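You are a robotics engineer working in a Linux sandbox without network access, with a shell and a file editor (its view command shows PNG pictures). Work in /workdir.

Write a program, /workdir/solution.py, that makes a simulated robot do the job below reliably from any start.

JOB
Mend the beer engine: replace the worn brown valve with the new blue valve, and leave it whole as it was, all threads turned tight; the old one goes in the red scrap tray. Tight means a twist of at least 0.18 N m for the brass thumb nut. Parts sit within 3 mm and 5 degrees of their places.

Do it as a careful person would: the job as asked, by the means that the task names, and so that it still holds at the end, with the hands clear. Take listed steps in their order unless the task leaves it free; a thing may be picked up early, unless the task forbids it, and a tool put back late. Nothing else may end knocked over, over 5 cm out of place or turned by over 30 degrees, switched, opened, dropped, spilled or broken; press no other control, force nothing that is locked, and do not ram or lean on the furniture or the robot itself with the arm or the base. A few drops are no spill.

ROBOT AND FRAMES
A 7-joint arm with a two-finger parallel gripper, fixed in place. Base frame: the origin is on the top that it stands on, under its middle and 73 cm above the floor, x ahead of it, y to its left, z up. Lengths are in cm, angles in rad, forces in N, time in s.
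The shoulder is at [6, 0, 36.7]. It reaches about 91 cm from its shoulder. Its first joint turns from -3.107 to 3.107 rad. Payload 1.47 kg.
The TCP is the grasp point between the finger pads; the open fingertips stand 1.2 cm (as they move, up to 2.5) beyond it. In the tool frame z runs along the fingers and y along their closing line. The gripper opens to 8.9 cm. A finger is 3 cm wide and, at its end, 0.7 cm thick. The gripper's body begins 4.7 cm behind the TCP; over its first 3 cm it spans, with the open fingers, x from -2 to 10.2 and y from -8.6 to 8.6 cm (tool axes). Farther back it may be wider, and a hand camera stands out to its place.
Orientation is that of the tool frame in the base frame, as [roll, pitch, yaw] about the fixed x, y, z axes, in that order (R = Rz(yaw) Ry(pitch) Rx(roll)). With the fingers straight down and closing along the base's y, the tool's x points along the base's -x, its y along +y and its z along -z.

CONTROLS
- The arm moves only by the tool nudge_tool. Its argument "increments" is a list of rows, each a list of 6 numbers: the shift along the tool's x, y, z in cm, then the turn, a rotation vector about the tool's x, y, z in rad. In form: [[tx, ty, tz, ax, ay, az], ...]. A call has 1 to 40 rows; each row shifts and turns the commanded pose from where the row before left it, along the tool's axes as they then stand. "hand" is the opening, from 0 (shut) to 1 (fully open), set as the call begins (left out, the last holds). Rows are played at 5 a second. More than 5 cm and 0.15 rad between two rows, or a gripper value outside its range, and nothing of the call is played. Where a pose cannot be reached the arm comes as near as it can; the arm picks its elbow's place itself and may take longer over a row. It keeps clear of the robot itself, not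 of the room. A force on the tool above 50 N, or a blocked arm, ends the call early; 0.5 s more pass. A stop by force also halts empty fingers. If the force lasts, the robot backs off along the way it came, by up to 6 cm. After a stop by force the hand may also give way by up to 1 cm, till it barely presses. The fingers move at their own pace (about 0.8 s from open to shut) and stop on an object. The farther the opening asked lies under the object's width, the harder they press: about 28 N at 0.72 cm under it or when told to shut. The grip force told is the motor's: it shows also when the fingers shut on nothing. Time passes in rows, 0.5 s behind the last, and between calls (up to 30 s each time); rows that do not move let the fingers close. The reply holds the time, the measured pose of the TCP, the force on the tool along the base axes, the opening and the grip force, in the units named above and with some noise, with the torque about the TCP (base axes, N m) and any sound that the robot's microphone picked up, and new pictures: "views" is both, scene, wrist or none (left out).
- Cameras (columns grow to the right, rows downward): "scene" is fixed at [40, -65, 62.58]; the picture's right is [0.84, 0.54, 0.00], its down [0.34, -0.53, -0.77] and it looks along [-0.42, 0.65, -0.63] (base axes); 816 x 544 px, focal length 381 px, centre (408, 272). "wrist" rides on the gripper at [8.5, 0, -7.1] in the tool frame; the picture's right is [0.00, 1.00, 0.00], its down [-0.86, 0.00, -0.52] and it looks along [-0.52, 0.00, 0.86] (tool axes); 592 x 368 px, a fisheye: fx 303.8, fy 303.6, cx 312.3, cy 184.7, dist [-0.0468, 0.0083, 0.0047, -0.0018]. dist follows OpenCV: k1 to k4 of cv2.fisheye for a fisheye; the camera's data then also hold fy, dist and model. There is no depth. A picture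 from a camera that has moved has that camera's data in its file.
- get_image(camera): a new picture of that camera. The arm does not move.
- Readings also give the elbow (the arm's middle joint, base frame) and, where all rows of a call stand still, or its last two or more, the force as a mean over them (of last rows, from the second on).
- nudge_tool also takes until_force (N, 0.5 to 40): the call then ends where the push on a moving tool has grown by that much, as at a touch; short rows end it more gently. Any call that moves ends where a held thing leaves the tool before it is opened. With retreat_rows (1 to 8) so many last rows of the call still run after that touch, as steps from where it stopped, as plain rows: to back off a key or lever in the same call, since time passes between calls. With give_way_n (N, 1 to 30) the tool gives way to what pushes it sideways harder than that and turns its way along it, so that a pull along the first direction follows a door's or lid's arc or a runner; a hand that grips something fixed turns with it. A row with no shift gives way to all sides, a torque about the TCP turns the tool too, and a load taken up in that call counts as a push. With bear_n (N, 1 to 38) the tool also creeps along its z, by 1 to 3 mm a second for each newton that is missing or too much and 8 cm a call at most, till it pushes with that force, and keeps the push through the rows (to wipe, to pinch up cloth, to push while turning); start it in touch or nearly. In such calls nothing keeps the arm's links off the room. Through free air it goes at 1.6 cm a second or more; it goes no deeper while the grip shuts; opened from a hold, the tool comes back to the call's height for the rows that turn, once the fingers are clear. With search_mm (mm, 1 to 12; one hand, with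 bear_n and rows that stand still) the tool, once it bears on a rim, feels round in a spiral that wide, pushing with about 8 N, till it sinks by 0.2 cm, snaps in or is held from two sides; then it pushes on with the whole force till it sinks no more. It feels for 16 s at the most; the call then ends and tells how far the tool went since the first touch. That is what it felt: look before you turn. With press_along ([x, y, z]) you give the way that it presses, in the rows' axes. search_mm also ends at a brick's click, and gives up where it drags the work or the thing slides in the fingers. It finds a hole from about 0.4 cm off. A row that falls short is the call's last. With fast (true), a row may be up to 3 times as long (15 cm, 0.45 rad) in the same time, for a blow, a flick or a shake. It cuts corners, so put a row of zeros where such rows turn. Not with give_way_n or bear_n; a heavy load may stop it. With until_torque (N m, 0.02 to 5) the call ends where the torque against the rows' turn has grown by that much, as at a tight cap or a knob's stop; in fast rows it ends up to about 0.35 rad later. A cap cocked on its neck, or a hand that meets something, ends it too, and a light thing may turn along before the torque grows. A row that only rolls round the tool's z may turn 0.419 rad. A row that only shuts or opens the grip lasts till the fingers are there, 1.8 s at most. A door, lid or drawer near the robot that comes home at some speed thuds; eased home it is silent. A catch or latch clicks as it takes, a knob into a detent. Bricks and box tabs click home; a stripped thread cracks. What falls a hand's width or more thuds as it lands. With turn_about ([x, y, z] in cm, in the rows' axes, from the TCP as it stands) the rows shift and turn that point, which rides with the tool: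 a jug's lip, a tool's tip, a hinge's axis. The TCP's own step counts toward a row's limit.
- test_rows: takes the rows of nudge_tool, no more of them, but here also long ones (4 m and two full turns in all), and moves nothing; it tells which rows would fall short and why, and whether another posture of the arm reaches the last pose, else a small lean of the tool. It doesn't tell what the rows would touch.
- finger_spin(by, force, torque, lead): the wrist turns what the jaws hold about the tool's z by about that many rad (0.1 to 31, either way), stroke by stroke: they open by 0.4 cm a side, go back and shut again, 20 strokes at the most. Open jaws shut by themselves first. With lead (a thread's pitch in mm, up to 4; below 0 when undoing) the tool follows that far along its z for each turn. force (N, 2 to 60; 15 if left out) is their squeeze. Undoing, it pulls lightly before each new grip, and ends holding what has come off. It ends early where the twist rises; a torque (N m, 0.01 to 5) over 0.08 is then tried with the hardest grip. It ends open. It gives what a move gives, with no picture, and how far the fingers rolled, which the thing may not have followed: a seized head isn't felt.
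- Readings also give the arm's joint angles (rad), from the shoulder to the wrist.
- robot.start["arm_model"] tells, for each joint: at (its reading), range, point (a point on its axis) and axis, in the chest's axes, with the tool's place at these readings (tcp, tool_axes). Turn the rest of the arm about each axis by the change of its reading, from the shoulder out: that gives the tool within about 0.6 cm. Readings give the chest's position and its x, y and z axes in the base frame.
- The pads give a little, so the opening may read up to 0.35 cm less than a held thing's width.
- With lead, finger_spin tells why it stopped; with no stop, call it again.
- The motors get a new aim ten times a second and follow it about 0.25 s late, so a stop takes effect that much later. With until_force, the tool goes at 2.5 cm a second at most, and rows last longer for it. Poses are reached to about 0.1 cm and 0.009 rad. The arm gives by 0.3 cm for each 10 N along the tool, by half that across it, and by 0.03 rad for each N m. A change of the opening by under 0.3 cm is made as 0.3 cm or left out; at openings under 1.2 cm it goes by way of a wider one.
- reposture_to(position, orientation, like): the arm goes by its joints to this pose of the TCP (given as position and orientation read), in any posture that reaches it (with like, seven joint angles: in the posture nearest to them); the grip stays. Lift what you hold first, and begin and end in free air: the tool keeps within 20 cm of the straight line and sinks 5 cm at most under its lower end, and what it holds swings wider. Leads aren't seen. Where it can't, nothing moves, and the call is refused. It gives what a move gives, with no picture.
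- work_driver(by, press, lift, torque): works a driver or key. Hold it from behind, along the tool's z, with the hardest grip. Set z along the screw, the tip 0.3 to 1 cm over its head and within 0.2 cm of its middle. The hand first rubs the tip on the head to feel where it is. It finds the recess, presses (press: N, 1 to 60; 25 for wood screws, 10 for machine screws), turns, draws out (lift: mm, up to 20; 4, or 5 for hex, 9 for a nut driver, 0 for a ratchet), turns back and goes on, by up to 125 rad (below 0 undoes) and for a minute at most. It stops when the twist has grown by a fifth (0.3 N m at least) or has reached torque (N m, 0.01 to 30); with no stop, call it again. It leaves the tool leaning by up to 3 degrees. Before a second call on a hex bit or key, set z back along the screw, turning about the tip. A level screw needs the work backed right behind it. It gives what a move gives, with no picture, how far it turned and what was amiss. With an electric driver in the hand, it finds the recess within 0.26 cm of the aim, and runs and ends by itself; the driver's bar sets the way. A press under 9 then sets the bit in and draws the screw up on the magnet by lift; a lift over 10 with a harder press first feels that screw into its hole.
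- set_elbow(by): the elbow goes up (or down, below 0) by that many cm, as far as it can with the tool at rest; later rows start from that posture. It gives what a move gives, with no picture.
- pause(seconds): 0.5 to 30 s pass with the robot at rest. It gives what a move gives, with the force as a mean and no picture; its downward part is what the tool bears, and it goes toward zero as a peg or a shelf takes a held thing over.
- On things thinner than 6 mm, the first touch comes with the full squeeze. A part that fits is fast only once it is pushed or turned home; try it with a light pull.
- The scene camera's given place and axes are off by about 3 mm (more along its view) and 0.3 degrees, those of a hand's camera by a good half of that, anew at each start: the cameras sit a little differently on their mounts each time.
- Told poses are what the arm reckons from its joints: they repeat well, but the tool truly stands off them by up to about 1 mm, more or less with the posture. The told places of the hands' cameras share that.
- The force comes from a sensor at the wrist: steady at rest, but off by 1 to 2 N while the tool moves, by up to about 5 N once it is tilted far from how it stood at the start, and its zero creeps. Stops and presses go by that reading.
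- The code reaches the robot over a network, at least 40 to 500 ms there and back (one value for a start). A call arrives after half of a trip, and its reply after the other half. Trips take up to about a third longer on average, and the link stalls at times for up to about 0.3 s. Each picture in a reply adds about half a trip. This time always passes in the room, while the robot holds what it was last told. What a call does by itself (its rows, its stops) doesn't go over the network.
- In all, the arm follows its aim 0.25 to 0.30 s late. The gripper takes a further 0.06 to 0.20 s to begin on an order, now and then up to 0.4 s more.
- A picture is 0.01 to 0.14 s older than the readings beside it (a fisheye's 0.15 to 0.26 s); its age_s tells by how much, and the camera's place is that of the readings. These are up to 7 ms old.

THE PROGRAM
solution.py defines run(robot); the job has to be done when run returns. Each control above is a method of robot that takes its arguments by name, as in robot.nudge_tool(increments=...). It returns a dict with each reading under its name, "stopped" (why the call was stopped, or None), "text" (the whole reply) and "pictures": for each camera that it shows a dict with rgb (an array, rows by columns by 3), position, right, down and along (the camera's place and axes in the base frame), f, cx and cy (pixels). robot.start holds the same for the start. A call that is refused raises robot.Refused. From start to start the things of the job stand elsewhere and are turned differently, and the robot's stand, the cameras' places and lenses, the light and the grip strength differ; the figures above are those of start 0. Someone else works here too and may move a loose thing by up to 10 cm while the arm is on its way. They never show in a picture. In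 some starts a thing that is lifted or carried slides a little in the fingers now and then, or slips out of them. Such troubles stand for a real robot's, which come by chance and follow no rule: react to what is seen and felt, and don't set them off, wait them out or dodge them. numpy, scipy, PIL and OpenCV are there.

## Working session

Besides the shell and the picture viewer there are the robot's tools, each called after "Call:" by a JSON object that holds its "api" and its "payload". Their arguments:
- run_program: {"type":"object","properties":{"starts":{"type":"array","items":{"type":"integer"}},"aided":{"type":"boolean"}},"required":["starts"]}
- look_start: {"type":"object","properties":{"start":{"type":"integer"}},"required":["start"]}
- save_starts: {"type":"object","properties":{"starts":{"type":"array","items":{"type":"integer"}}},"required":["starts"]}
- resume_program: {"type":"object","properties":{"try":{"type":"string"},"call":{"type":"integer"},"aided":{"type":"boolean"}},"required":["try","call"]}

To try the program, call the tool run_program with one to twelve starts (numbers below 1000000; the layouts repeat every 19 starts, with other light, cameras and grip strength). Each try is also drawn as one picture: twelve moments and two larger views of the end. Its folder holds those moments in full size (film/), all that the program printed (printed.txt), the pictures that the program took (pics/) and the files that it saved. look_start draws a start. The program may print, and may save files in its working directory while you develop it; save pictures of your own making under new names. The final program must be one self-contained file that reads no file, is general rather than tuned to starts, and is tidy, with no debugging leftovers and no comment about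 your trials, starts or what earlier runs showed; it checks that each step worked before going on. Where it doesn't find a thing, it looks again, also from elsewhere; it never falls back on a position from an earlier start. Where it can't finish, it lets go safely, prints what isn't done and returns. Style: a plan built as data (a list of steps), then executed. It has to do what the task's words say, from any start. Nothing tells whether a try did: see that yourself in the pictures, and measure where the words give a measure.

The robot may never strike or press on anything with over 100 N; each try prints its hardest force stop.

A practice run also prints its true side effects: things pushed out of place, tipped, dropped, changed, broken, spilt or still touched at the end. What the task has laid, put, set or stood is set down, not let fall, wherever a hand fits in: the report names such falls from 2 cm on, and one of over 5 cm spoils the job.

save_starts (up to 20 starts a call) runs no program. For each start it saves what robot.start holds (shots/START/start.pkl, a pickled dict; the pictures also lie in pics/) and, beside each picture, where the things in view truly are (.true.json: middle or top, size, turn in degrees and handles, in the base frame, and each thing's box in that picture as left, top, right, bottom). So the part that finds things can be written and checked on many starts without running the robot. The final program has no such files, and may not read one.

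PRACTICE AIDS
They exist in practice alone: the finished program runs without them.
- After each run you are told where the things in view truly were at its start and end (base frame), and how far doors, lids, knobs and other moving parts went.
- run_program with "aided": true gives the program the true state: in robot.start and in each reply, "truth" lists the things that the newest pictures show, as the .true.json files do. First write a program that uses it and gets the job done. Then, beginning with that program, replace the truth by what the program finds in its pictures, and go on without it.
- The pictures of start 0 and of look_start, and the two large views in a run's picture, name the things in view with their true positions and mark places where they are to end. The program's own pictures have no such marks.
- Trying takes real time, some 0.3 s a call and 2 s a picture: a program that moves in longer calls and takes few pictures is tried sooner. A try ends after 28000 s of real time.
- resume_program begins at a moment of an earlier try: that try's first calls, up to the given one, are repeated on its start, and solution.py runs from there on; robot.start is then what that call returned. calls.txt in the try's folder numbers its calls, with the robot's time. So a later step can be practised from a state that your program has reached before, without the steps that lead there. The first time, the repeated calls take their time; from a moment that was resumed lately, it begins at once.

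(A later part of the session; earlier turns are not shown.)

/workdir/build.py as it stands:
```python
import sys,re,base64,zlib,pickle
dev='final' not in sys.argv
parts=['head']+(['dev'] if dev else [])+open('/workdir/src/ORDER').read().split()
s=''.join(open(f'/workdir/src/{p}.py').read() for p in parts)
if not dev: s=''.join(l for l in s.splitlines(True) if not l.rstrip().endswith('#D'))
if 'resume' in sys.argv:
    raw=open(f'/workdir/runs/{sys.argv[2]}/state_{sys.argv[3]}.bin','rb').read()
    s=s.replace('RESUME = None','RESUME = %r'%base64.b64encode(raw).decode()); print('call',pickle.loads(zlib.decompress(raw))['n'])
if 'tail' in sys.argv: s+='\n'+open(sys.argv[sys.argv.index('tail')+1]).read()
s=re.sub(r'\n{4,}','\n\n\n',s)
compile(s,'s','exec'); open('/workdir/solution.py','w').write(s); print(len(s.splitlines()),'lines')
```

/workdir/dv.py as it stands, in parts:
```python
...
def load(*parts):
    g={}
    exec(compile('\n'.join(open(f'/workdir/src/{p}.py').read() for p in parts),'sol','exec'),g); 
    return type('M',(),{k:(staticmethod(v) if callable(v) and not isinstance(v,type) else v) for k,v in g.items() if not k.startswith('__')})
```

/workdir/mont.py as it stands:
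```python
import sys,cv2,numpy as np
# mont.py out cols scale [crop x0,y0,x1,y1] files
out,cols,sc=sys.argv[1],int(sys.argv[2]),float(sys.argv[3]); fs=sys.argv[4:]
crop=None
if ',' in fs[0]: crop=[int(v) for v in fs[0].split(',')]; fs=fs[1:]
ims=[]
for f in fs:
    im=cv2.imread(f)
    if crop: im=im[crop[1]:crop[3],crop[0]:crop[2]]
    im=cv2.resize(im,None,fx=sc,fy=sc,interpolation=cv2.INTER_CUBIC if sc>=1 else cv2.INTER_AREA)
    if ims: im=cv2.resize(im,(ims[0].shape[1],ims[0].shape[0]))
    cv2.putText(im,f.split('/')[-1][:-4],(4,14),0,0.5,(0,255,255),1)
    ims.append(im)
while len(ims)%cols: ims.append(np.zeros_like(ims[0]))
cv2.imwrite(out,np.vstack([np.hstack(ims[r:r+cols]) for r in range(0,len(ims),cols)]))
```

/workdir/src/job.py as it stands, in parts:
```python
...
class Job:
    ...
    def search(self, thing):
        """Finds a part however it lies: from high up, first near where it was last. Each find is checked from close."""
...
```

View /workdir/runs/065_start511/film.png

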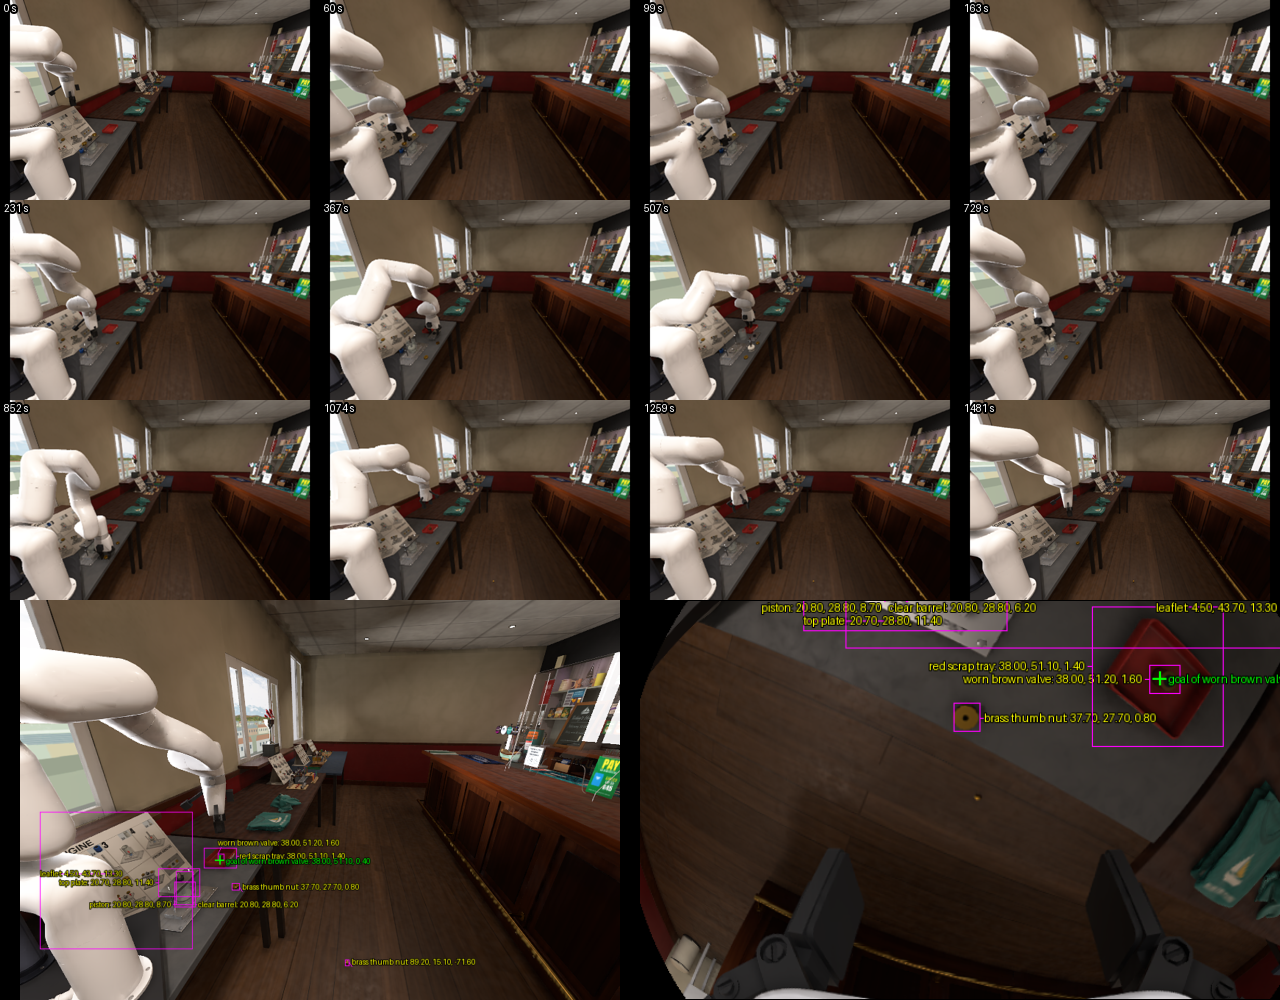

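```bash
cd /workdir && cat > t35.py <<'EOF'
import sys,glob,json,numpy as np
run=sys.argv[1]; a,b=int(sys.argv[2]),int(sys.argv[3])
for f in sorted(glob.glob(f'keep/{run}/pics/*_wrist.json')):
    n=int(f.split('/')[-1].split('_')[0])
    if a<=n<=b:
        j=json.load(open(f)); r,d,al=(np.array(j[k]) for k in('right','down','along'))
        z=0.86*al-0.52*d; x=-0.52*al-0.86*d; tcp=np.array(j['position'])-8.5*x+7.1*z
        print(n,np.round(tcp,1).tolist(),'yaw %.2f'%np.arctan2(x[1],x[0]),j.get('clock',''),end=' | ')
EOF
ls keep/065_start511/pics | head -5; python3 t35.py 065_start511 60 95; echo; grep get_image keep/065_start511/calls.txt | awk '{printf "%d:%s@%s ", NR,$1,$2}' | cut -d' ' -f60-95; echo; python3 t35.py 065_start509 0 125; echo;  grep get_image keep/065_start509/calls.txt | awk '{printf "%d:%s@%s ", NR,$1,$2}' | cut -d' ' -f1-125
```

```text
000_scene.json
000_scene.png
000_wrist.json
000_wrist.png
002_wrist.json

60:421@694.7 61:429@703.6 62:437@712.2 63:445@724.5 64:453@732.8 65:467@751.7 66:471@755.6 67:481@771.0 68:485@775.8 69:492@783.4 70:499@801.3 71:521@832.5 72:531@847.9 73:536@853.1 74:543@859.9 75:550@876.6 76:554@883.0 77:557@890.6 78:561@898.5 79:564@903.5 80:568@909.7 81:572@915.2 82:575@918.5 83:578@923.6 84:583@931.0 85:587@935.6 86:590@968.8 87:594@975.5 88:598@982.4 89:603@997.0 90:607@1004.3 91:611@1011.6 92:615@1021.6 93:618@1026.6 94:621@1034.2 95:626@1043.4

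0 [28.1, -32.9, 39.6] yaw -3.14  | 3 [28.0, -32.9, 39.6] yaw 0.10  | 5 [6.0, -34.8, 39.6] yaw -1.56  | 9 [5.9, -34.8, 26.9] yaw -1.57  | 12 [5.8, -35.1, 18.4] yaw 0.62  | 14 [5.8, -35.1, 18.4] yaw -0.47  | 17 [5.9, -35.1, 18.4] yaw -1.57  | 19 [5.8, -35.1, 18.4] yaw -2.68  | 22 [5.8, -35.1, 18.4] yaw 2.51  | 25 [5.8, -35.1, 31.9] yaw -3.14  | 28 [5.8, -35.1, 31.9] yaw 0.00  | 30 [5.8, -35.1, 31.9] yaw -1.56  | 33 [5.7, -61.1, 31.9] yaw -1.56  | 41 [5.7, -30.4, 17.3] yaw -1.57  | 45 [5.8, -30.5, 14.0] yaw -1.57  | 104 [5.7, -30.5, 15.0] yaw 0.72  | 107 [5.7, -30.5, 15.9] yaw 0.72  | 113 [-4.8, -21.8, 4.5] yaw -1.56  | 
1:2@7.0 2:4@10.8 3:7@14.2 4:9@18.8 5:11@21.8 6:13@24.7 7:15@27.6 8:17@30.7 9:20@34.6 10:22@40.7 11:24@44.5 12:26@48.7 13:32@61.6 14:36@65.5 15:82@157.2 16:85@159.2 17:90@178.2 18:101@192.4 19:105@196.4 20:151@286.9 21:154@288.9 22:160@310.8 23:172@326.7 24:176@331.4 25:183@338.6 26:186@342.2 27:192@359.8 28:202@371.2 29:210@380.2 30:217@386.7 31:220@391.7 32:223@394.5 33:228@404.5 34:239@417.9 35:243@422.8 36:250@430.0 37:253@432.2 38:258@441.7 39:267@455.0 40:276@468.7 41:284@476.6 42:291@483.1 43:294@485.5 44:299@500.9 45:307@510.7 46:316@526.2 47:322@532.1 48:329@538.5 49:337@554.1 50:358@587.1 51:365@597.1 52:369@601.8 53:376@608.9 54:380@617.1 55:395@634.2 56:399@638.3 57:408@648.1 58:412@653.0 59:419@659.5 60:424@668.0 61:432@677.0 62:446@698.5 63:450@702.1 64:457@713.5 65:465@723.4 66:468@728.2 67:471@735.6 68:474@760.6 69:477@766.0 70:480@771.4 71:487@787.9 72:491@792.2 73:498@799.3 74:506@816.6 75:523@838.7 76:531@846.3 77:544@861.3 78:552@874.9 79:560@882.7 80:567@889.4 81:575@908.5 82:594@927.8 83:600@933.7 84:667@1053.5 85:675@1061.3 86:682@1067.6 87:688@1078.6 88:691@1083.2 89:694@1090.6 90:699@1100.8 91:703@1107.8 92:708@1116.1 93:715@1132.6 94:719@1136.4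 95:726@1142.9 96:734@1159.2 97:737@1163.8 98:740@1171.2 99:745@1180.3 100:748@1185.1 101:751@1189.9 102:755@1194.5 103:758@1197.6 104:761@1202.4 105:764@1207.2 106:768@1211.5 107:771@1245.7 108:775@1252.3 109:780@1259.9 110:784@1267.4 111:787@1272.0 112:790@1279.4 113:795@1287.2 114:798@1292.0 115:801@1296.8 116:805@1301.4 117:808@1304.6 118:811@1309.4 119:815@1315.2 120:818@1318.4 121:821@1354.2 122:825@1360.0 123:828@1367.4 124:833@1376.7 125:836@1381.5
```

```bash
cd /workdir && cat > t35.py <<'EOF'
import sys,glob,json,numpy as np
run=sys.argv[1]; a,b=int(sys.argv[2]),int(sys.argv[3])
calls=[l.split() for l in open(f'keep/{run}/calls.txt') if 'get_image' in l]
fs=sorted(glob.glob(f'keep/{run}/pics/*_wrist.json'),key=lambda f:int(f.split('/')[-1].split('_')[0]))[1:]
for c,f in zip(calls,fs):
    if a<=int(c[0])<=b:
        j=json.load(open(f)); r,d,al=(np.array(j[k]) for k in('right','down','along'))
        z=0.86*al-0.52*d; x=-0.52*al-0.86*d; tcp=np.array(j['position'])-8.5*x+7.1*z
        print('call',c[0],'t',c[1],f.split('/')[-1][:-11],np.round(tcp,1).tolist(),'yaw %.2f'%np.arctan2(x[1],x[0]))
EOF
python3 t35.py 065_start511 478 560; echo; python3 t35.py 065_start509 445 535; echo ...; python3 t35.py 065_start509 660 745
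```

```text
call 481 t 771.0 531 [37.9, 37.3, 6.3] yaw 0.79
call 485 t 775.8 535 [38.1, 37.3, 2.3] yaw 0.79
call 492 t 783.4 542 [38.0, 37.4, 2.2] yaw 0.79
call 499 t 801.3 549 [20.8, 28.8, 18.7] yaw 0.79
call 521 t 832.5 572 [20.7, 28.8, 16.5] yaw 0.79
call 531 t 847.9 582 [27.1, 18.4, 5.4] yaw 0.95
call 536 t 853.1 588 [27.1, 18.5, 2.6] yaw 0.96
call 543 t 859.9 595 [27.1, 18.5, 2.6] yaw 0.95
call 550 t 876.6 602 [26.8, 35.0, 26.8] yaw 1.03
call 554 t 883.0 606 [24.1, 32.1, 26.9] yaw 2.76
call 557 t 890.6 609 [24.0, 32.2, 27.0] yaw -0.64

call 446 t 698.5 494 [5.9, -35.1, 18.3] yaw -1.56
call 450 t 702.1 498 [5.7, -35.0, 16.9] yaw -1.56
call 457 t 713.5 505 [-4.8, -48.3, 6.3] yaw -1.58
call 465 t 723.4 513 [-0.2, -52.5, 26.9] yaw -1.69
call 468 t 728.2 517 [-0.3, -48.4, 26.9] yaw 0.00
call 471 t 735.6 520 [-0.2, -48.5, 26.9] yaw 2.88
call 474 t 760.6 523 [-3.8, -55.9, 22.4] yaw 2.44
call 477 t 766.0 527 [-3.8, -55.8, 22.4] yaw -1.75
call 480 t 771.4 530 [-3.8, -55.8, 22.4] yaw 0.35
call 487 t 787.9 537 [-3.8, -55.8, 6.3] yaw -1.57
call 491 t 792.2 541 [-3.7, -55.8, 2.3] yaw -1.57
call 498 t 799.3 548 [-3.8, -55.8, 2.3] yaw -1.57
call 506 t 816.6 557 [5.8, -35.1, 18.7] yaw -1.56
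call 523 t 838.7 574 [5.7, -35.0, 13.6] yaw -1.57
call 531 t 846.3 582 [5.8, -35.0, 13.7] yaw -1.57
...
call 667 t 1053.5 722 [-4.7, -21.8, 5.4] yaw -1.57
call 675 t 1061.3 731 [-4.8, -22.0, 2.5] yaw -1.57
call 682 t 1067.6 738 [-4.7, -21.9, 2.5] yaw -1.58
call 688 t 1078.6 744 [-0.4, -25.9, 26.9] yaw -1.82
call 691 t 1083.2 747 [-1.1, -24.0, 26.9] yaw -0.16
call 694 t 1090.6 750 [-1.1, -24.0, 26.9] yaw 2.72
call 699 t 1100.8 755 [-5.0, -22.5, 10.9] yaw 2.16
call 703 t 1107.8 759 [-5.0, -22.5, 10.8] yaw -2.03
call 708 t 1116.1 765 [-5.0, -22.5, 10.9] yaw 0.07
call 715 t 1132.6 772 [-4.9, -22.1, 5.4] yaw -1.40
call 719 t 1136.4 776 [-4.9, -22.1, 2.6] yaw -1.40
call 726 t 1142.9 783 [-4.9, -22.1, 2.6] yaw -1.40
call 734 t 1159.2 791 [-0.2, -30.9, 26.9] yaw -1.77
call 737 t 1163.8 794 [-0.3, -27.0, 26.9] yaw -0.10
call 740 t 1171.2 797 [-0.2, -26.9, 26.9] yaw 2.79
call 745 t 1180.3 803 [-3.6, -23.1, 26.9] yaw 2.62
```

```bash
cd /workdir && python3 build.py && cat src/dev.py && cat exp/drop2.py | head -60
```

```text
2100 lines

import pickle, time
STATE = {'n': 0, 'clock': 0, 'truth': [], 'last': None}
def fmt(a):
    if isinstance(a, (list, tuple)): return '(' + ' '.join(fmt(x) for x in a) + ')'
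    if isinstance(a, np.ndarray): return '[' + ' '.join('%.2f' % x if abs(x) > 0.02 or x == 0 else '%.3f' % x for x in a.ravel()) + ']'
    if isinstance(a, float): return '%.2f' % a
    return str(a)
def note(*a):
    with open('log.txt', 'a') as f: f.write('%d %.0fs ' % (STATE['n'], STATE['clock']) + ' '.join(fmt(x) for x in a) + '\n')
NAMES = {'near nut': 'brass thumb nut', 'far nut': 'brass thumb nut', 'barrel': 'clear barrel', 'old valve': 'worn brown valve', 'new valve': 'blue valve', 'tray': 'red scrap tray'}
def true_thing(name, near):
    ts = [t for t in STATE['truth'] if t['name'] == NAMES.get(name, name)]
    return min(ts, key=lambda t: np.linalg.norm(np.array(t['centre']) - near[:3])) if ts else None
def truth(name, pose):
    t = true_thing(name, pose)
    return 'T(%.2f %.2f z%.1f t%s y%s)' % (t['centre'][0] - pose[0], t['centre'][1] - pose[1], t['foot_top_z'][0], t.get('tilt'), t['yaw']) if t else ''
def truth_in_hand(name):
    r = STATE['last']; p = np.array(r['position']); t = true_thing(name, p)
    if not t: return ''
    R = Rotation.from_euler('xyz', r['orientation']).as_matrix()
    return 'H' + fmt((np.array([*t['centre'][:2], t['foot_top_z'][0]]) - p) @ R) + 't%s' % t.get('tilt')
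class Logged:
    def __init__(s, robot):
        s.r = robot; s.start = robot.start; s.Refused = robot.Refused; STATE['truth'] = robot.start.get('truth', []); STATE['last'] = robot.start; s.prev = {}
    def __getattr__(s, name):
        def call(**k):
            r = getattr(s.r, name)(**k); STATE['n'] += 1
            if 'position' in r: STATE['last'] = r; STATE['clock'] = r['clock']
            if r.get('truth'):
                STATE['truth'] = r['truth']
            d = {x: y for x, y in r.items() if x != 'pictures'}; d['call'] = (name, k); d['n'] = STATE['n']
            with open('log.pkl', 'ab') as f: pickle.dump(d, f)
            for l in r['text'].split('\n'):
                if 'heard' in l or ('reach' in l and name != 'test_rows') or (r.get('stopped') and l.startswith('stopped') and not any(u in k for u in ('until_force', 'until_torque'))): note('!!', l[:150])
            return r
        return call

RESUME = None
def save_state(job, index):
    import zlib
    b = job.bench and {k: v for k, v in vars(job.bench).items() if k not in ('cells',)}
    if b: b['room'], b['inland'] = (np.round(np.minimum(b[k], 12) * 8).astype(np.uint8) for k in ('room', 'inland')); b['fixtures'] = b['fixtures'].astype(np.float32)
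    plain = {k: v for k, v in vars(job).items() if k not in ('robot', 'arm', 'bench', 'things', 'views', 'hold')}
    d = dict(n=STATE['n'], index=index, plain=plain, bench=b, mount=job.arm.mount, aim=(job.arm.aim, job.arm.aim_axes),
             things={n: ([k for k, v in globals().items() if v is t.kind][0], {a: b for a, b in vars(t).items() if a not in ('name', 'kind')}) for n, t in job.things.items()})
    open('state_%d.bin' % index, 'wb').write(zlib.compress(pickle.dumps(d)))
def load_state(job):
    import zlib, base64
    if RESUME is None: return 0
    d = pickle.loads(zlib.decompress(base64.b64decode(RESUME)))
    vars(job).update(d['plain']); job.arm.mount = d['mount']; job.arm.aim, job.arm.aim_axes = d['aim']; STATE['n'] = d['n']
    job.things = {n: Thing(n, globals()[k], **rest) for n, (k, rest) in d['things'].items()}
    b = job.bench = Bench.__new__(Bench); vars(b).update(d['bench']); b.cells = lattice([0, 0], b.HALF, b.CELL)
    b.room, b.inland = b.room / 8, b.inland / 8
    return d['index']
def run(robot):
    try: run2(robot)
    except Exception:
        import traceback; note('CRASH', traceback.format_exc())
def run2(robot):
    raw = robot; robot = Logged(robot); job = Job(robot); arm = job.arm
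    rng = np.random.default_rng(int(abs(raw.start['position'][0]) * 1000) + SEED)
    targets = set(int(t) for t in rng.choice(CHOICES, DROPS, replace=False))
    note('TARGETS', sorted(targets))
    follow = arm.follow; armed = [False]; carry = job.carry; now = [0]
    def my_follow(path, rest=0, **k):
        if armed[0] and len(path) > 4 and not k:
            armed[0] = False
            n = int(rng.integers(2, len(path) - 1)); th = job.hold.thing
            follow(path[:n]); at = job.held_pose()
            follow(path[n:n + 3], hand=min((arm.width + 0.8) / FULL_OPENING, 1)); follow([], 2)
            note('DROP', th.name, n, len(path), at, job.bench.local(at[:3]))
            return follow(path[n + 3:], 4, hand=th.kind.squeeze / FULL_OPENING)
        return follow(path, rest, **k)
    def my_carry(*a, **k):
        armed[0] = now[0] in targets; targets.discard(now[0])
        try: return carry(*a, **k)
        finally: armed[0] = False
    arm.follow = my_follow; job.carry = my_carry
    for index, step in enumerate(PLAN):
        now[0] = index
        note('==', index, *step)
        try:
            job.do(*step)
        except (Trouble, robot.Refused) as trouble:
            note('GIVE UP', trouble)
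            job.give_up()
            print(f"Stopped: {trouble}.")
            return
    print("The beer engine is mended.")
SEED = 2; DROPS = 2; CHOICES = [3, 4, 5, 6, 7, 8, 9, 10, 11, 12, 13, 14]
```

Call:
{"api": "run_program", "payload": {"starts": [505,509,511], "aided": true}}

```text
start 505: the program ran to its end; ended at 1259 s after 884 calls; force stops 0; side effects: none; picture: runs/066_start505/film.png
truly, at the start (base frame, cm): blue valve middle [26.9, 36.6, 1.2], turned 77.0 degrees; clear barrel middle [20.7, 21.7, 6.2], turned 45.0 degrees; piston middle [20.7, 21.7, 8.7], turned 45.0 degrees; top plate middle [20.7, 21.7, 11.4], turned 45.0 degrees; brass thumb nut middle [17.5, 18.5, 12.1], turned 45.0 degrees; brass thumb nut middle [24.0, 25.0, 12.1], turned 45.0 degrees; scrap tray top [38.0, 44.0, 0.4], turned 45.0 degrees; leaflet middle [8.5, 42.6, 13.3], turned 44.0 degrees; red scrap tray middle [38.0, 44.0, 1.4], turned 45.0 degrees
truly, at the end (base frame, cm): clear barrel middle [20.8, 21.7, 6.2], turned 45.0 degrees; piston middle [20.8, 21.7, 8.7], turned 45.0 degrees; top plate middle [20.8, 21.7, 11.4], turned 45.0 degrees; brass thumb nut middle [17.5, 18.5, 12.2], turned 105.0 degrees; brass thumb nut middle [24.0, 25.0, 12.2], turned 119.0 degrees; worn brown valve middle [38.6, 44.2, 1.6], turned 31.0 degrees; scrap tray top [38.0, 44.0, 0.4], turned 45.0 degrees; leaflet middle [8.5, 42.6, 13.3], turned 44.0 degrees; red scrap tray middle [38.0, 44.0, 1.4], turned 45.0 degrees
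The beer engine is mended.

start 509: the program ran to its end; ended at 1753 s after 1230 calls; force stops 0; side effects: none; picture: runs/066_start509/film.png
truly, at the start (base frame, cm): blue valve middle [14.5, -43.0, 1.2], turned 42.0 degrees; clear barrel middle [5.7, -35.0, 6.2], turned -90.0 degrees; piston middle [5.7, -35.0, 8.7], turned -90.0 degrees; top plate middle [5.7, -35.0, 11.4], turned -90.0 degrees; brass thumb nut middle [5.7, -30.4, 12.1], turned -90.0 degrees; brass thumb nut middle [5.7, -39.6, 12.1], turned -90.0 degrees; scrap tray top [10.2, -55.2, 0.4], turned 22.0 degrees; leaflet middle [30.0, -34.5, 13.3], turned -89.0 degrees
truly, at the end (base frame, cm): clear barrel middle [5.7, -35.0, 6.2], turned -90.0 degrees; piston middle [5.7, -35.0, 8.7], turned -104.0 degrees; top plate middle [5.7, -35.0, 11.4], turned -90.0 degrees; brass thumb nut middle [5.7, -30.4, 12.2], turned -28.0 degrees; brass thumb nut middle [5.7, -39.6, 12.2], turned 29.0 degrees; worn brown valve middle [10.2, -55.5, 1.6], turned -81.0 degrees; scrap tray top [10.2, -55.2, 0.4], turned 22.0 degrees; leaflet middle [30.0, -34.5, 13.3], turned -89.0 degrees; red scrap tray middle [10.2, -55.2, 1.4], turned 22.0 degrees
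truly, parts that move: orange gas valve turns from 0 (shut) to 90 (open) degrees: 0 at the start, 0 to 0 on the way, 0 at the end
Trying again: the far nut slipped out of the fingers.
The beer engine is mended.

start 511: the program ran to its end; ended at 1421 s after 935 calls; force stops 0; side effects: none; picture: runs/066_start511/film.png
truly, at the start (base frame, cm): blue valve middle [14.3, 34.4, 1.2], turned 29.0 degrees; clear barrel middle [20.7, 28.8, 6.2], turned 45.0 degrees; piston middle [20.7, 28.8, 8.7], turned 45.0 degrees; top plate middle [20.7, 28.8, 11.4], turned 45.0 degrees; brass thumb nut middle [17.5, 25.5, 12.1], turned 45.0 degrees; brass thumb nut middle [24.0, 32.0, 12.1], turned 45.0 degrees; scrap tray top [38.0, 51.1, 0.4], turned 45.0 degrees; leaflet middle [4.5, 43.7, 13.3], turned 46.0 degrees; red scrap tray middle [38.0, 51.1, 1.4], turned 45.0 degrees
truly, at the end (base frame, cm): clear barrel middle [20.7, 28.8, 6.2], turned 45.0 degrees; piston middle [20.7, 28.8, 8.7], turned 48.0 degrees; top plate middle [20.7, 28.8, 11.4], turned 45.0 degrees; brass thumb nut middle [17.5, 25.5, 12.2], turned 81.0 degrees; brass thumb nut middle [24.0, 32.0, 12.2], turned 111.0 degrees; worn brown valve middle [38.1, 51.1, 1.6], turned 31.0 degrees; scrap tray top [38.0, 51.1, 0.4], turned 45.0 degrees; leaflet middle [4.5, 43.7, 13.3], turned 46.0 degrees; red scrap tray middle [38.0, 51.1, 1.4], turned 45.0 degrees
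The beer engine is mended.
```

```bash
cd /workdir && python3 t35.py 065_start505 400 680
```

```text
call 401 t 626.7 447 [19.2, 34.1, 15.4] yaw 0.78
call 405 t 631.5 451 [19.2, 34.1, 9.9] yaw 0.78
call 412 t 637.8 458 [19.2, 34.2, 9.9] yaw 0.78
call 417 t 646.6 463 [20.7, 21.6, 23.1] yaw 0.78
call 426 t 661.2 473 [20.8, 21.6, 18.0] yaw 0.78
call 428 t 663.5 475 [21.0, 21.8, 17.9] yaw 0.78
call 430 t 666.9 477 [21.3, 22.4, 17.7] yaw 0.78
call 435 t 678.3 482 [30.4, 33.1, 16.8] yaw 0.78
call 442 t 691.3 489 [20.3, 35.1, 16.5] yaw 0.78
call 451 t 703.1 499 [26.3, 35.7, 26.9] yaw 1.05
call 454 t 707.8 502 [23.6, 32.9, 27.0] yaw 2.78
call 457 t 715.2 505 [23.5, 32.9, 26.9] yaw -0.62
call 460 t 733.8 509 [21.0, 35.7, 26.4] yaw -0.93
call 464 t 740.2 513 [20.9, 35.7, 26.4] yaw 1.17
call 467 t 745.5 516 [21.0, 35.7, 26.4] yaw -3.01
call 471 t 756.5 520 [20.7, 21.8, 12.7] yaw 0.78
call 475 t 760.4 524 [23.6, 24.5, 26.9] yaw 0.95
call 478 t 765.1 527 [20.8, 21.6, 27.0] yaw 2.67
call 481 t 772.5 531 [20.8, 21.7, 26.8] yaw -0.73
call 486 t 786.7 536 [28.8, 14.1, 19.2] yaw -1.55
call 489 t 792.0 539 [28.7, 14.1, 19.2] yaw 0.55
call 493 t 798.6 543 [28.8, 14.1, 19.2] yaw 2.66
call 525 t 850.7 576 [32.2, 24.8, 26.8] yaw 0.76
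call 530 t 860.3 582 [29.5, 21.9, 27.0] yaw 2.45
call 534 t 868.8 586 [29.6, 22.0, 26.9] yaw -0.95
call 539 t 884.5 591 [33.4, 18.1, 20.4] yaw -1.52
call 542 t 889.8 594 [33.4, 18.1, 20.4] yaw 0.58
call 545 t 895.1 597 [33.4, 18.1, 20.4] yaw 2.68
call 556 t 913.1 609 [33.3, 18.2, 11.9] yaw 0.78
call 561 t 918.3 614 [32.4, 24.8, 26.9] yaw 0.76
call 565 t 924.3 618 [29.6, 22.0, 26.9] yaw 2.45
call 569 t 932.7 622 [29.6, 22.0, 26.9] yaw -0.95
call 574 t 949.5 627 [27.3, 13.2, 20.4] yaw -1.55
call 577 t 954.8 631 [27.2, 13.2, 20.4] yaw 0.55
call 581 t 961.4 635 [27.3, 13.1, 20.4] yaw 2.65
call 588 t 975.5 642 [26.5, 12.7, 11.9] yaw 0.79
call 596 t 984.2 650 [26.5, 12.8, 6.7] yaw 0.78
call 603 t 991.0 657 [26.5, 12.8, 6.7] yaw 0.78
call 611 t 1002.4 665 [20.9, 21.7, 14.1] yaw 0.78
call 631 t 1025.9 686 [20.7, 21.7, 12.7] yaw 0.79
call 637 t 1032.8 692 [20.9, 35.7, 15.4] yaw 0.79
call 641 t 1037.6 696 [20.9, 35.6, 9.9] yaw 0.79
call 648 t 1043.9 703 [20.9, 35.7, 9.9] yaw 0.79
call 654 t 1054.3 709 [20.9, 21.8, 23.1] yaw 0.78
call 670 t 1077.5 726 [20.9, 21.7, 18.3] yaw 0.78
call 674 t 1081.0 730 [20.8, 21.7, 16.9] yaw 0.78
```

```bash
cd /workdir && python3 t35.py 065_start505 300 400; P=keep/065_start505/pics; ls $P | grep png | awk -F_ '$1>425 && $1<500' | tr '\n' ' '; python3 mont.py tmp/m.png 3 0.9 $(ls $P/*png | awk -F'[/_]' '$5>430 && $5<500'); sed -n 412,445p keep/065_start505/calls.txt | awk '{printf "%s@%s:%s ", $1,$2,substr($4,1,3)}'
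```

```text
call 301 t 498.9 343 [41.0, 46.8, 26.8] yaw 0.92
call 306 t 508.7 348 [27.0, 36.6, 6.3] yaw 0.96
call 314 t 516.4 356 [27.0, 36.5, 3.4] yaw 0.96
call 321 t 522.7 363 [26.8, 36.5, 3.4] yaw 0.96
call 329 t 537.1 372 [20.8, 21.6, 9.3] yaw 1.03
call 350 t 567.6 394 [20.7, 21.6, 8.2] yaw 1.03
call 356 t 576.1 400 [31.2, 16.3, 11.9] yaw 0.78
call 360 t 580.8 404 [31.3, 16.3, 6.7] yaw 0.78
call 367 t 587.6 411 [31.3, 16.2, 6.7] yaw 0.79
call 375 t 598.6 420 [20.7, 21.6, 14.1] yaw 0.78
call 390 t 614.8 435 [20.7, 21.7, 14.1] yaw 0.78
call 395 t 619.8 440 [20.7, 21.7, 12.7] yaw 0.78
435_wrist.png 440_wrist.png 447_wrist.png 451_wrist.png 458_wrist.png 463_wrist.png 473_wrist.png 475_wrist.png 477_wrist.png 482_wrist.png 489_wrist.png 499_wrist.png 412@637.8:get 413@640.5:nud 414@644.5:nud 415@645.5:nud 416@646.5:nud 417@646.6:get 418@647.4:nud 419@648.4:nud 420@649.4:nud 421@650.4:nud 422@651.4:nud 423@652.4:nud 424@658.9:nud 425@661.0:nud 426@661.2:get 427@663.5:nud 428@663.5:get 429@666.8:nud 430@666.9:get 431@670.5:nud 432@676.6:nud 433@677.5:nud 434@678.2:nud 435@678.3:get 436@679.7:nud 437@683.3:nud 438@686.4:nud 439@689.2:nud 440@690.4:nud 441@691.2:nud 442@691.3:get 443@692.6:nud 444@696.2:nud 445@697.4:nud 
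```

View /workdir/tmp/m.png

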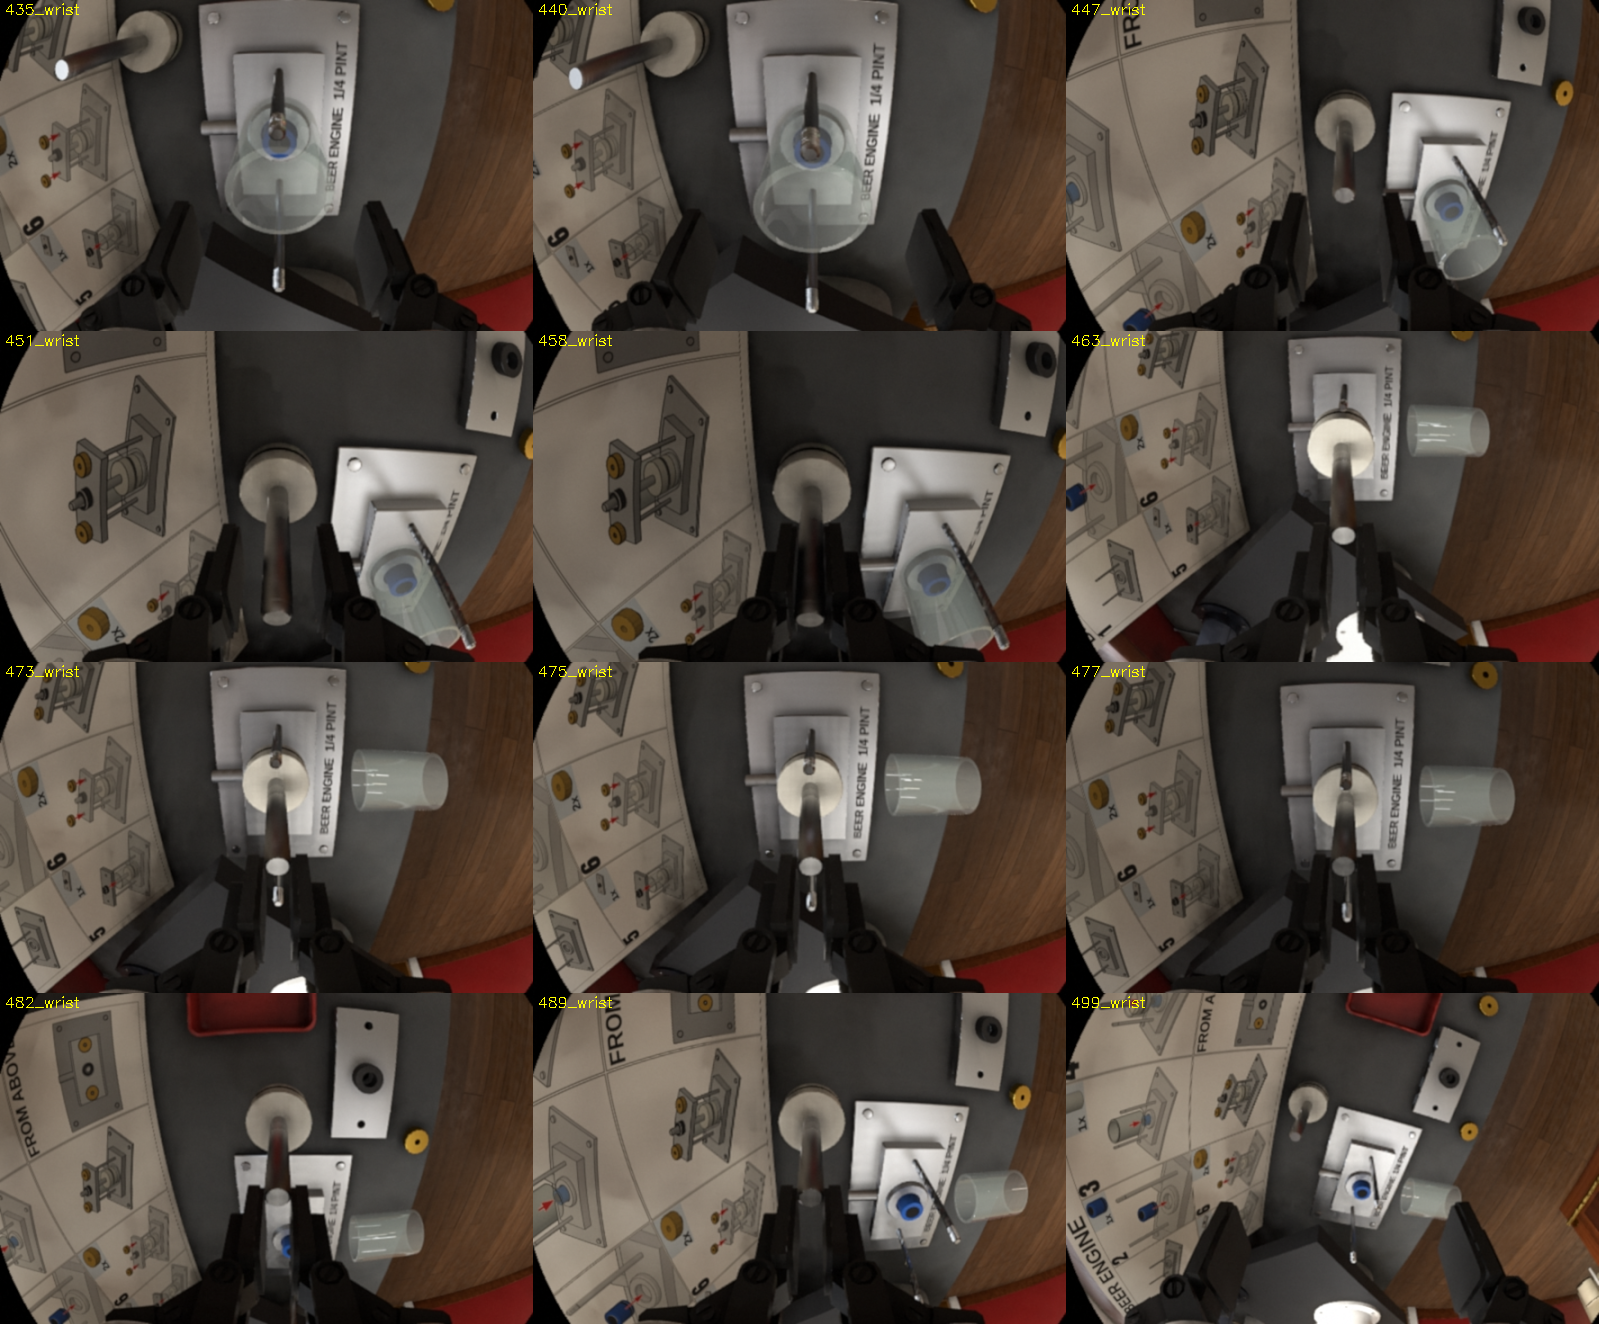

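```bash
cd /workdir; cat > t36.py <<'EOF'
import glob,re,collections
S=collections.defaultdict(list); N=collections.Counter(); slips=collections.Counter(); runs=0
for f in sorted(glob.glob('runs/*/log.txt')):
    r=int(f[5:8])
    if r not in (24,27,33,35,53,64,66): continue
    runs+=1; step=''
    for l in open(f):
        if ' == ' in l: step=l.split()[4]
        m=re.search(r'track (.*) slid \[(\S+) (\S+) (\S+)\] (\S+)',l)
        if m and abs(float(m[4]))>0.15: S[m[1].replace('near ','').replace('far ','')].append(round(float(m[4]),1))
        m=re.search(r'TROUBLE the (.*) slipped',l)
        if m: slips[m[1].split()[-1],step]+=1
print(runs,'runs')
for k,v in S.items(): print(k,sorted(v))
print(slips)
EOF
python3 t36.py; for f in runs/0{33,35,53,64,66}_*/log.txt; do grep -H -A8 "nut slipped" $f | grep -E "slipped|checked" | head -4 | cut -c6-150; done
```

```text
75 runs
old valve [-0.2, -0.2, -0.2, -0.2, -0.2, -0.2, -0.2, -0.2, -0.2, 0.2, 0.2, 0.2, 0.3, 0.8]
piston [-0.2, -0.2, -0.2, -0.2, -0.2, -0.2, -0.2, -0.2, -0.2, 0.2, 0.2, 0.2, 0.2, 0.2, 0.2, 0.2, 0.2, 0.4, 1.1, 1.4, 1.6, 1.8, 1.9, 2.2, 2.6]
top plate [-0.2, 0.2, 0.2, 0.2, 0.3, 0.3, 0.3, 0.4, 0.5, 0.6, 0.6, 0.6, 0.6, 0.6, 0.6]
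new valve [-0.2, 0.2, 0.2, 0.4]
barrel [-0.3, -0.2, 0.2]
Counter({('nut', 'unscrew'): 14, ('nut', 'run_on'): 8, ('plate', 'remove'): 6, ('valve', 'scrap'): 4, ('barrel', 'fit_barrel'): 2, ('piston', 'remove'): 1, ('valve', 'fit_valve'): 1})
033_start38/log.txt:86 192s TROUBLE the near nut slipped out of the fingers
033_start38/log.txt-124 273s checked ((0.51 [12.34 -5.08 -0.04 -2.09 0.14 -0.11])) T(0.24 0.09 z0.0 t0 y-111.0)
033_start40/log.txt:159 345s TROUBLE the far nut slipped out of the fingers
033_start40/log.txt-184 394s checked ((0.90 [44.68 -32.37 -0.03 0.00 -0.015 -0.04])) T(-0.05 0.06 z0.0 t0 y-121.0)
033_start42/log.txt:150 279s TROUBLE the far nut slipped out of the fingers
033_start42/log.txt-173 315s checked ((0.84 [39.64 5.73 12.02 0.70 -0.010 -0.05])) T(-0.01 -0.03 z12.0 t0 y-144.0)
033_start44/log.txt:581 1065s TROUBLE the far nut slipped out of the fingers
033_start44/log.txt-606 1114s checked ((0.73 [36.29 -28.64 0.27 0.70 -0.09 0.37])) T(0.24 0.08 z-0.1 t165 y-160.0)
033_start44/log.txt-639 1183s checked ((0.76 [36.40 -28.67 -0.02 0.70 0.14 0.29])) T(0.19 -0.13 z-0.1 t167 y-156.0)
033_start45/log.txt:84 171s TROUBLE the near nut slipped out of the fingers
033_start45/log.txt-110 215s checked ((0.84 [30.43 5.70 11.98 0.00 -0.03 -0.04])) T(0.00 -0.02 z12.0 t0 y-145.0)
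033_start49/log.txt:88 176s TROUBLE the near nut slipped out of the fingers
033_start49/log.txt-111 216s checked ((0.87 [17.48 18.48 12.02 1.40 0.014 -0.009])) T(0.03 0.03 z12.0 t0 y-75.0)
035_start112/log.txt:91 165s TROUBLE the near nut slipped out of the fingers
035_start112/log.txt-116 203s checked ((0.69 [18.13 36.88 -0.02 1.40 0.005 0.003])) T(0.07 0.02 z0.0 t0 y-179.0)
035_start112/log.txt:674 1074s TROUBLE the near nut slipped out of the fingers
035_start112/log.txt-700 1114s checked ((0.87 [21.35 40.29 -0.03 0.00 0.009 0.008])) T(0.05 0.01 z0.0 t0 y-173.0)
035_start118/log.txt:165 295s TROUBLE the far nut slipped out of the fingers
035_start118/log.txt-188 330s checked ((0.93 [47.54 14.15 -0.06 0.00 0.02 -0.005])) T(-0.03 -0.03 z0.0 t0 y105.0)
035_start118/log.txt:583 872s TROUBLE the far nut slipped out of the fingers
035_start118/log.txt-607 908s checked ((0.93 [47.50 14.07 0.04 0.00 0.03 0.004])) T(-0.01 -0.04 z0.0 t0 y108.0)
035_start50/log.txt:88 172s TROUBLE the near nut slipped out of the fingers
035_start50/log.txt-112 211s checked ((0.89 [33.57 -28.13 -0.07 2.09 0.011 -0.015])) T(-0.06 0.04 z0.0 t0 y-112.0)
035_start55/log.txt:564 831s TROUBLE the far nut slipped out of the fingers
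035_start55/log.txt-588 870s checked ((0.89 [27.79 41.99 0.018 0.00 0.04 -0.007])) T(0.01 0.04 z0.0 t0 y-174.0)
053_start100/log.txt:166 312s TROUBLE the far nut slipped out of the fingers
053_start100/log.txt-190 357s checked ((0.90 [41.04 -5.35 -0.06 0.00 0.02 -0.015])) T(0.07 -0.03 z0.0 t0 y78.0)
053_start77/log.txt:666 1110s TROUBLE the near nut slipped out of the fingers
053_start77/log.txt-688 1152s checked ((0.73 [24.63 41.77 1.49 -0.000 0.02 3.16])) T(-3.82 -0.17 z0.0 t0 y6.0)
053_start80/log.txt:553 840s TROUBLE the far nut slipped out of the fingers
053_start80/log.txt-575 876s checked ((0.71 [46.55 1.19 1.45 -0.000 0.002 3.13])) T(0.04 0.01 z0.0 t180 y-86.0)
053_start81/log.txt:86 166s TROUBLE the near nut slipped out of the fingers
053_start81/log.txt-111 211s checked ((0.83 [25.39 5.70 12.00 2.79 -0.006 -0.014])) T(0.02 -0.01 z12.0 t0 y-148.0)
053_start84/log.txt:90 175s TROUBLE the near nut slipped out of the fingers
053_start84/log.txt-114 216s checked ((0.91 [29.42 39.71 -0.05 0.00 0.02 -0.000])) T(0.08 0.01 z0.0 t0 y116.0)
064_start410/log.txt:158 334s TROUBLE the far nut slipped out of the fingers
064_start410/log.txt-179 379s checked ((0.82 [23.99 25.02 11.97 1.40 0.03 -0.009])) T(0.01 0.00 z12.0 t0 y-101.0)
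066_start509/log.txt:548 832s TROUBLE the far nut slipped out of the fingers
066_start509/log.txt-571 872s checked ((0.68 [-1.42 -34.79 -0.10 2.09 -0.02 -0.27])) T(-0.18 0.08 z0.0 t180 y-53.0)
```

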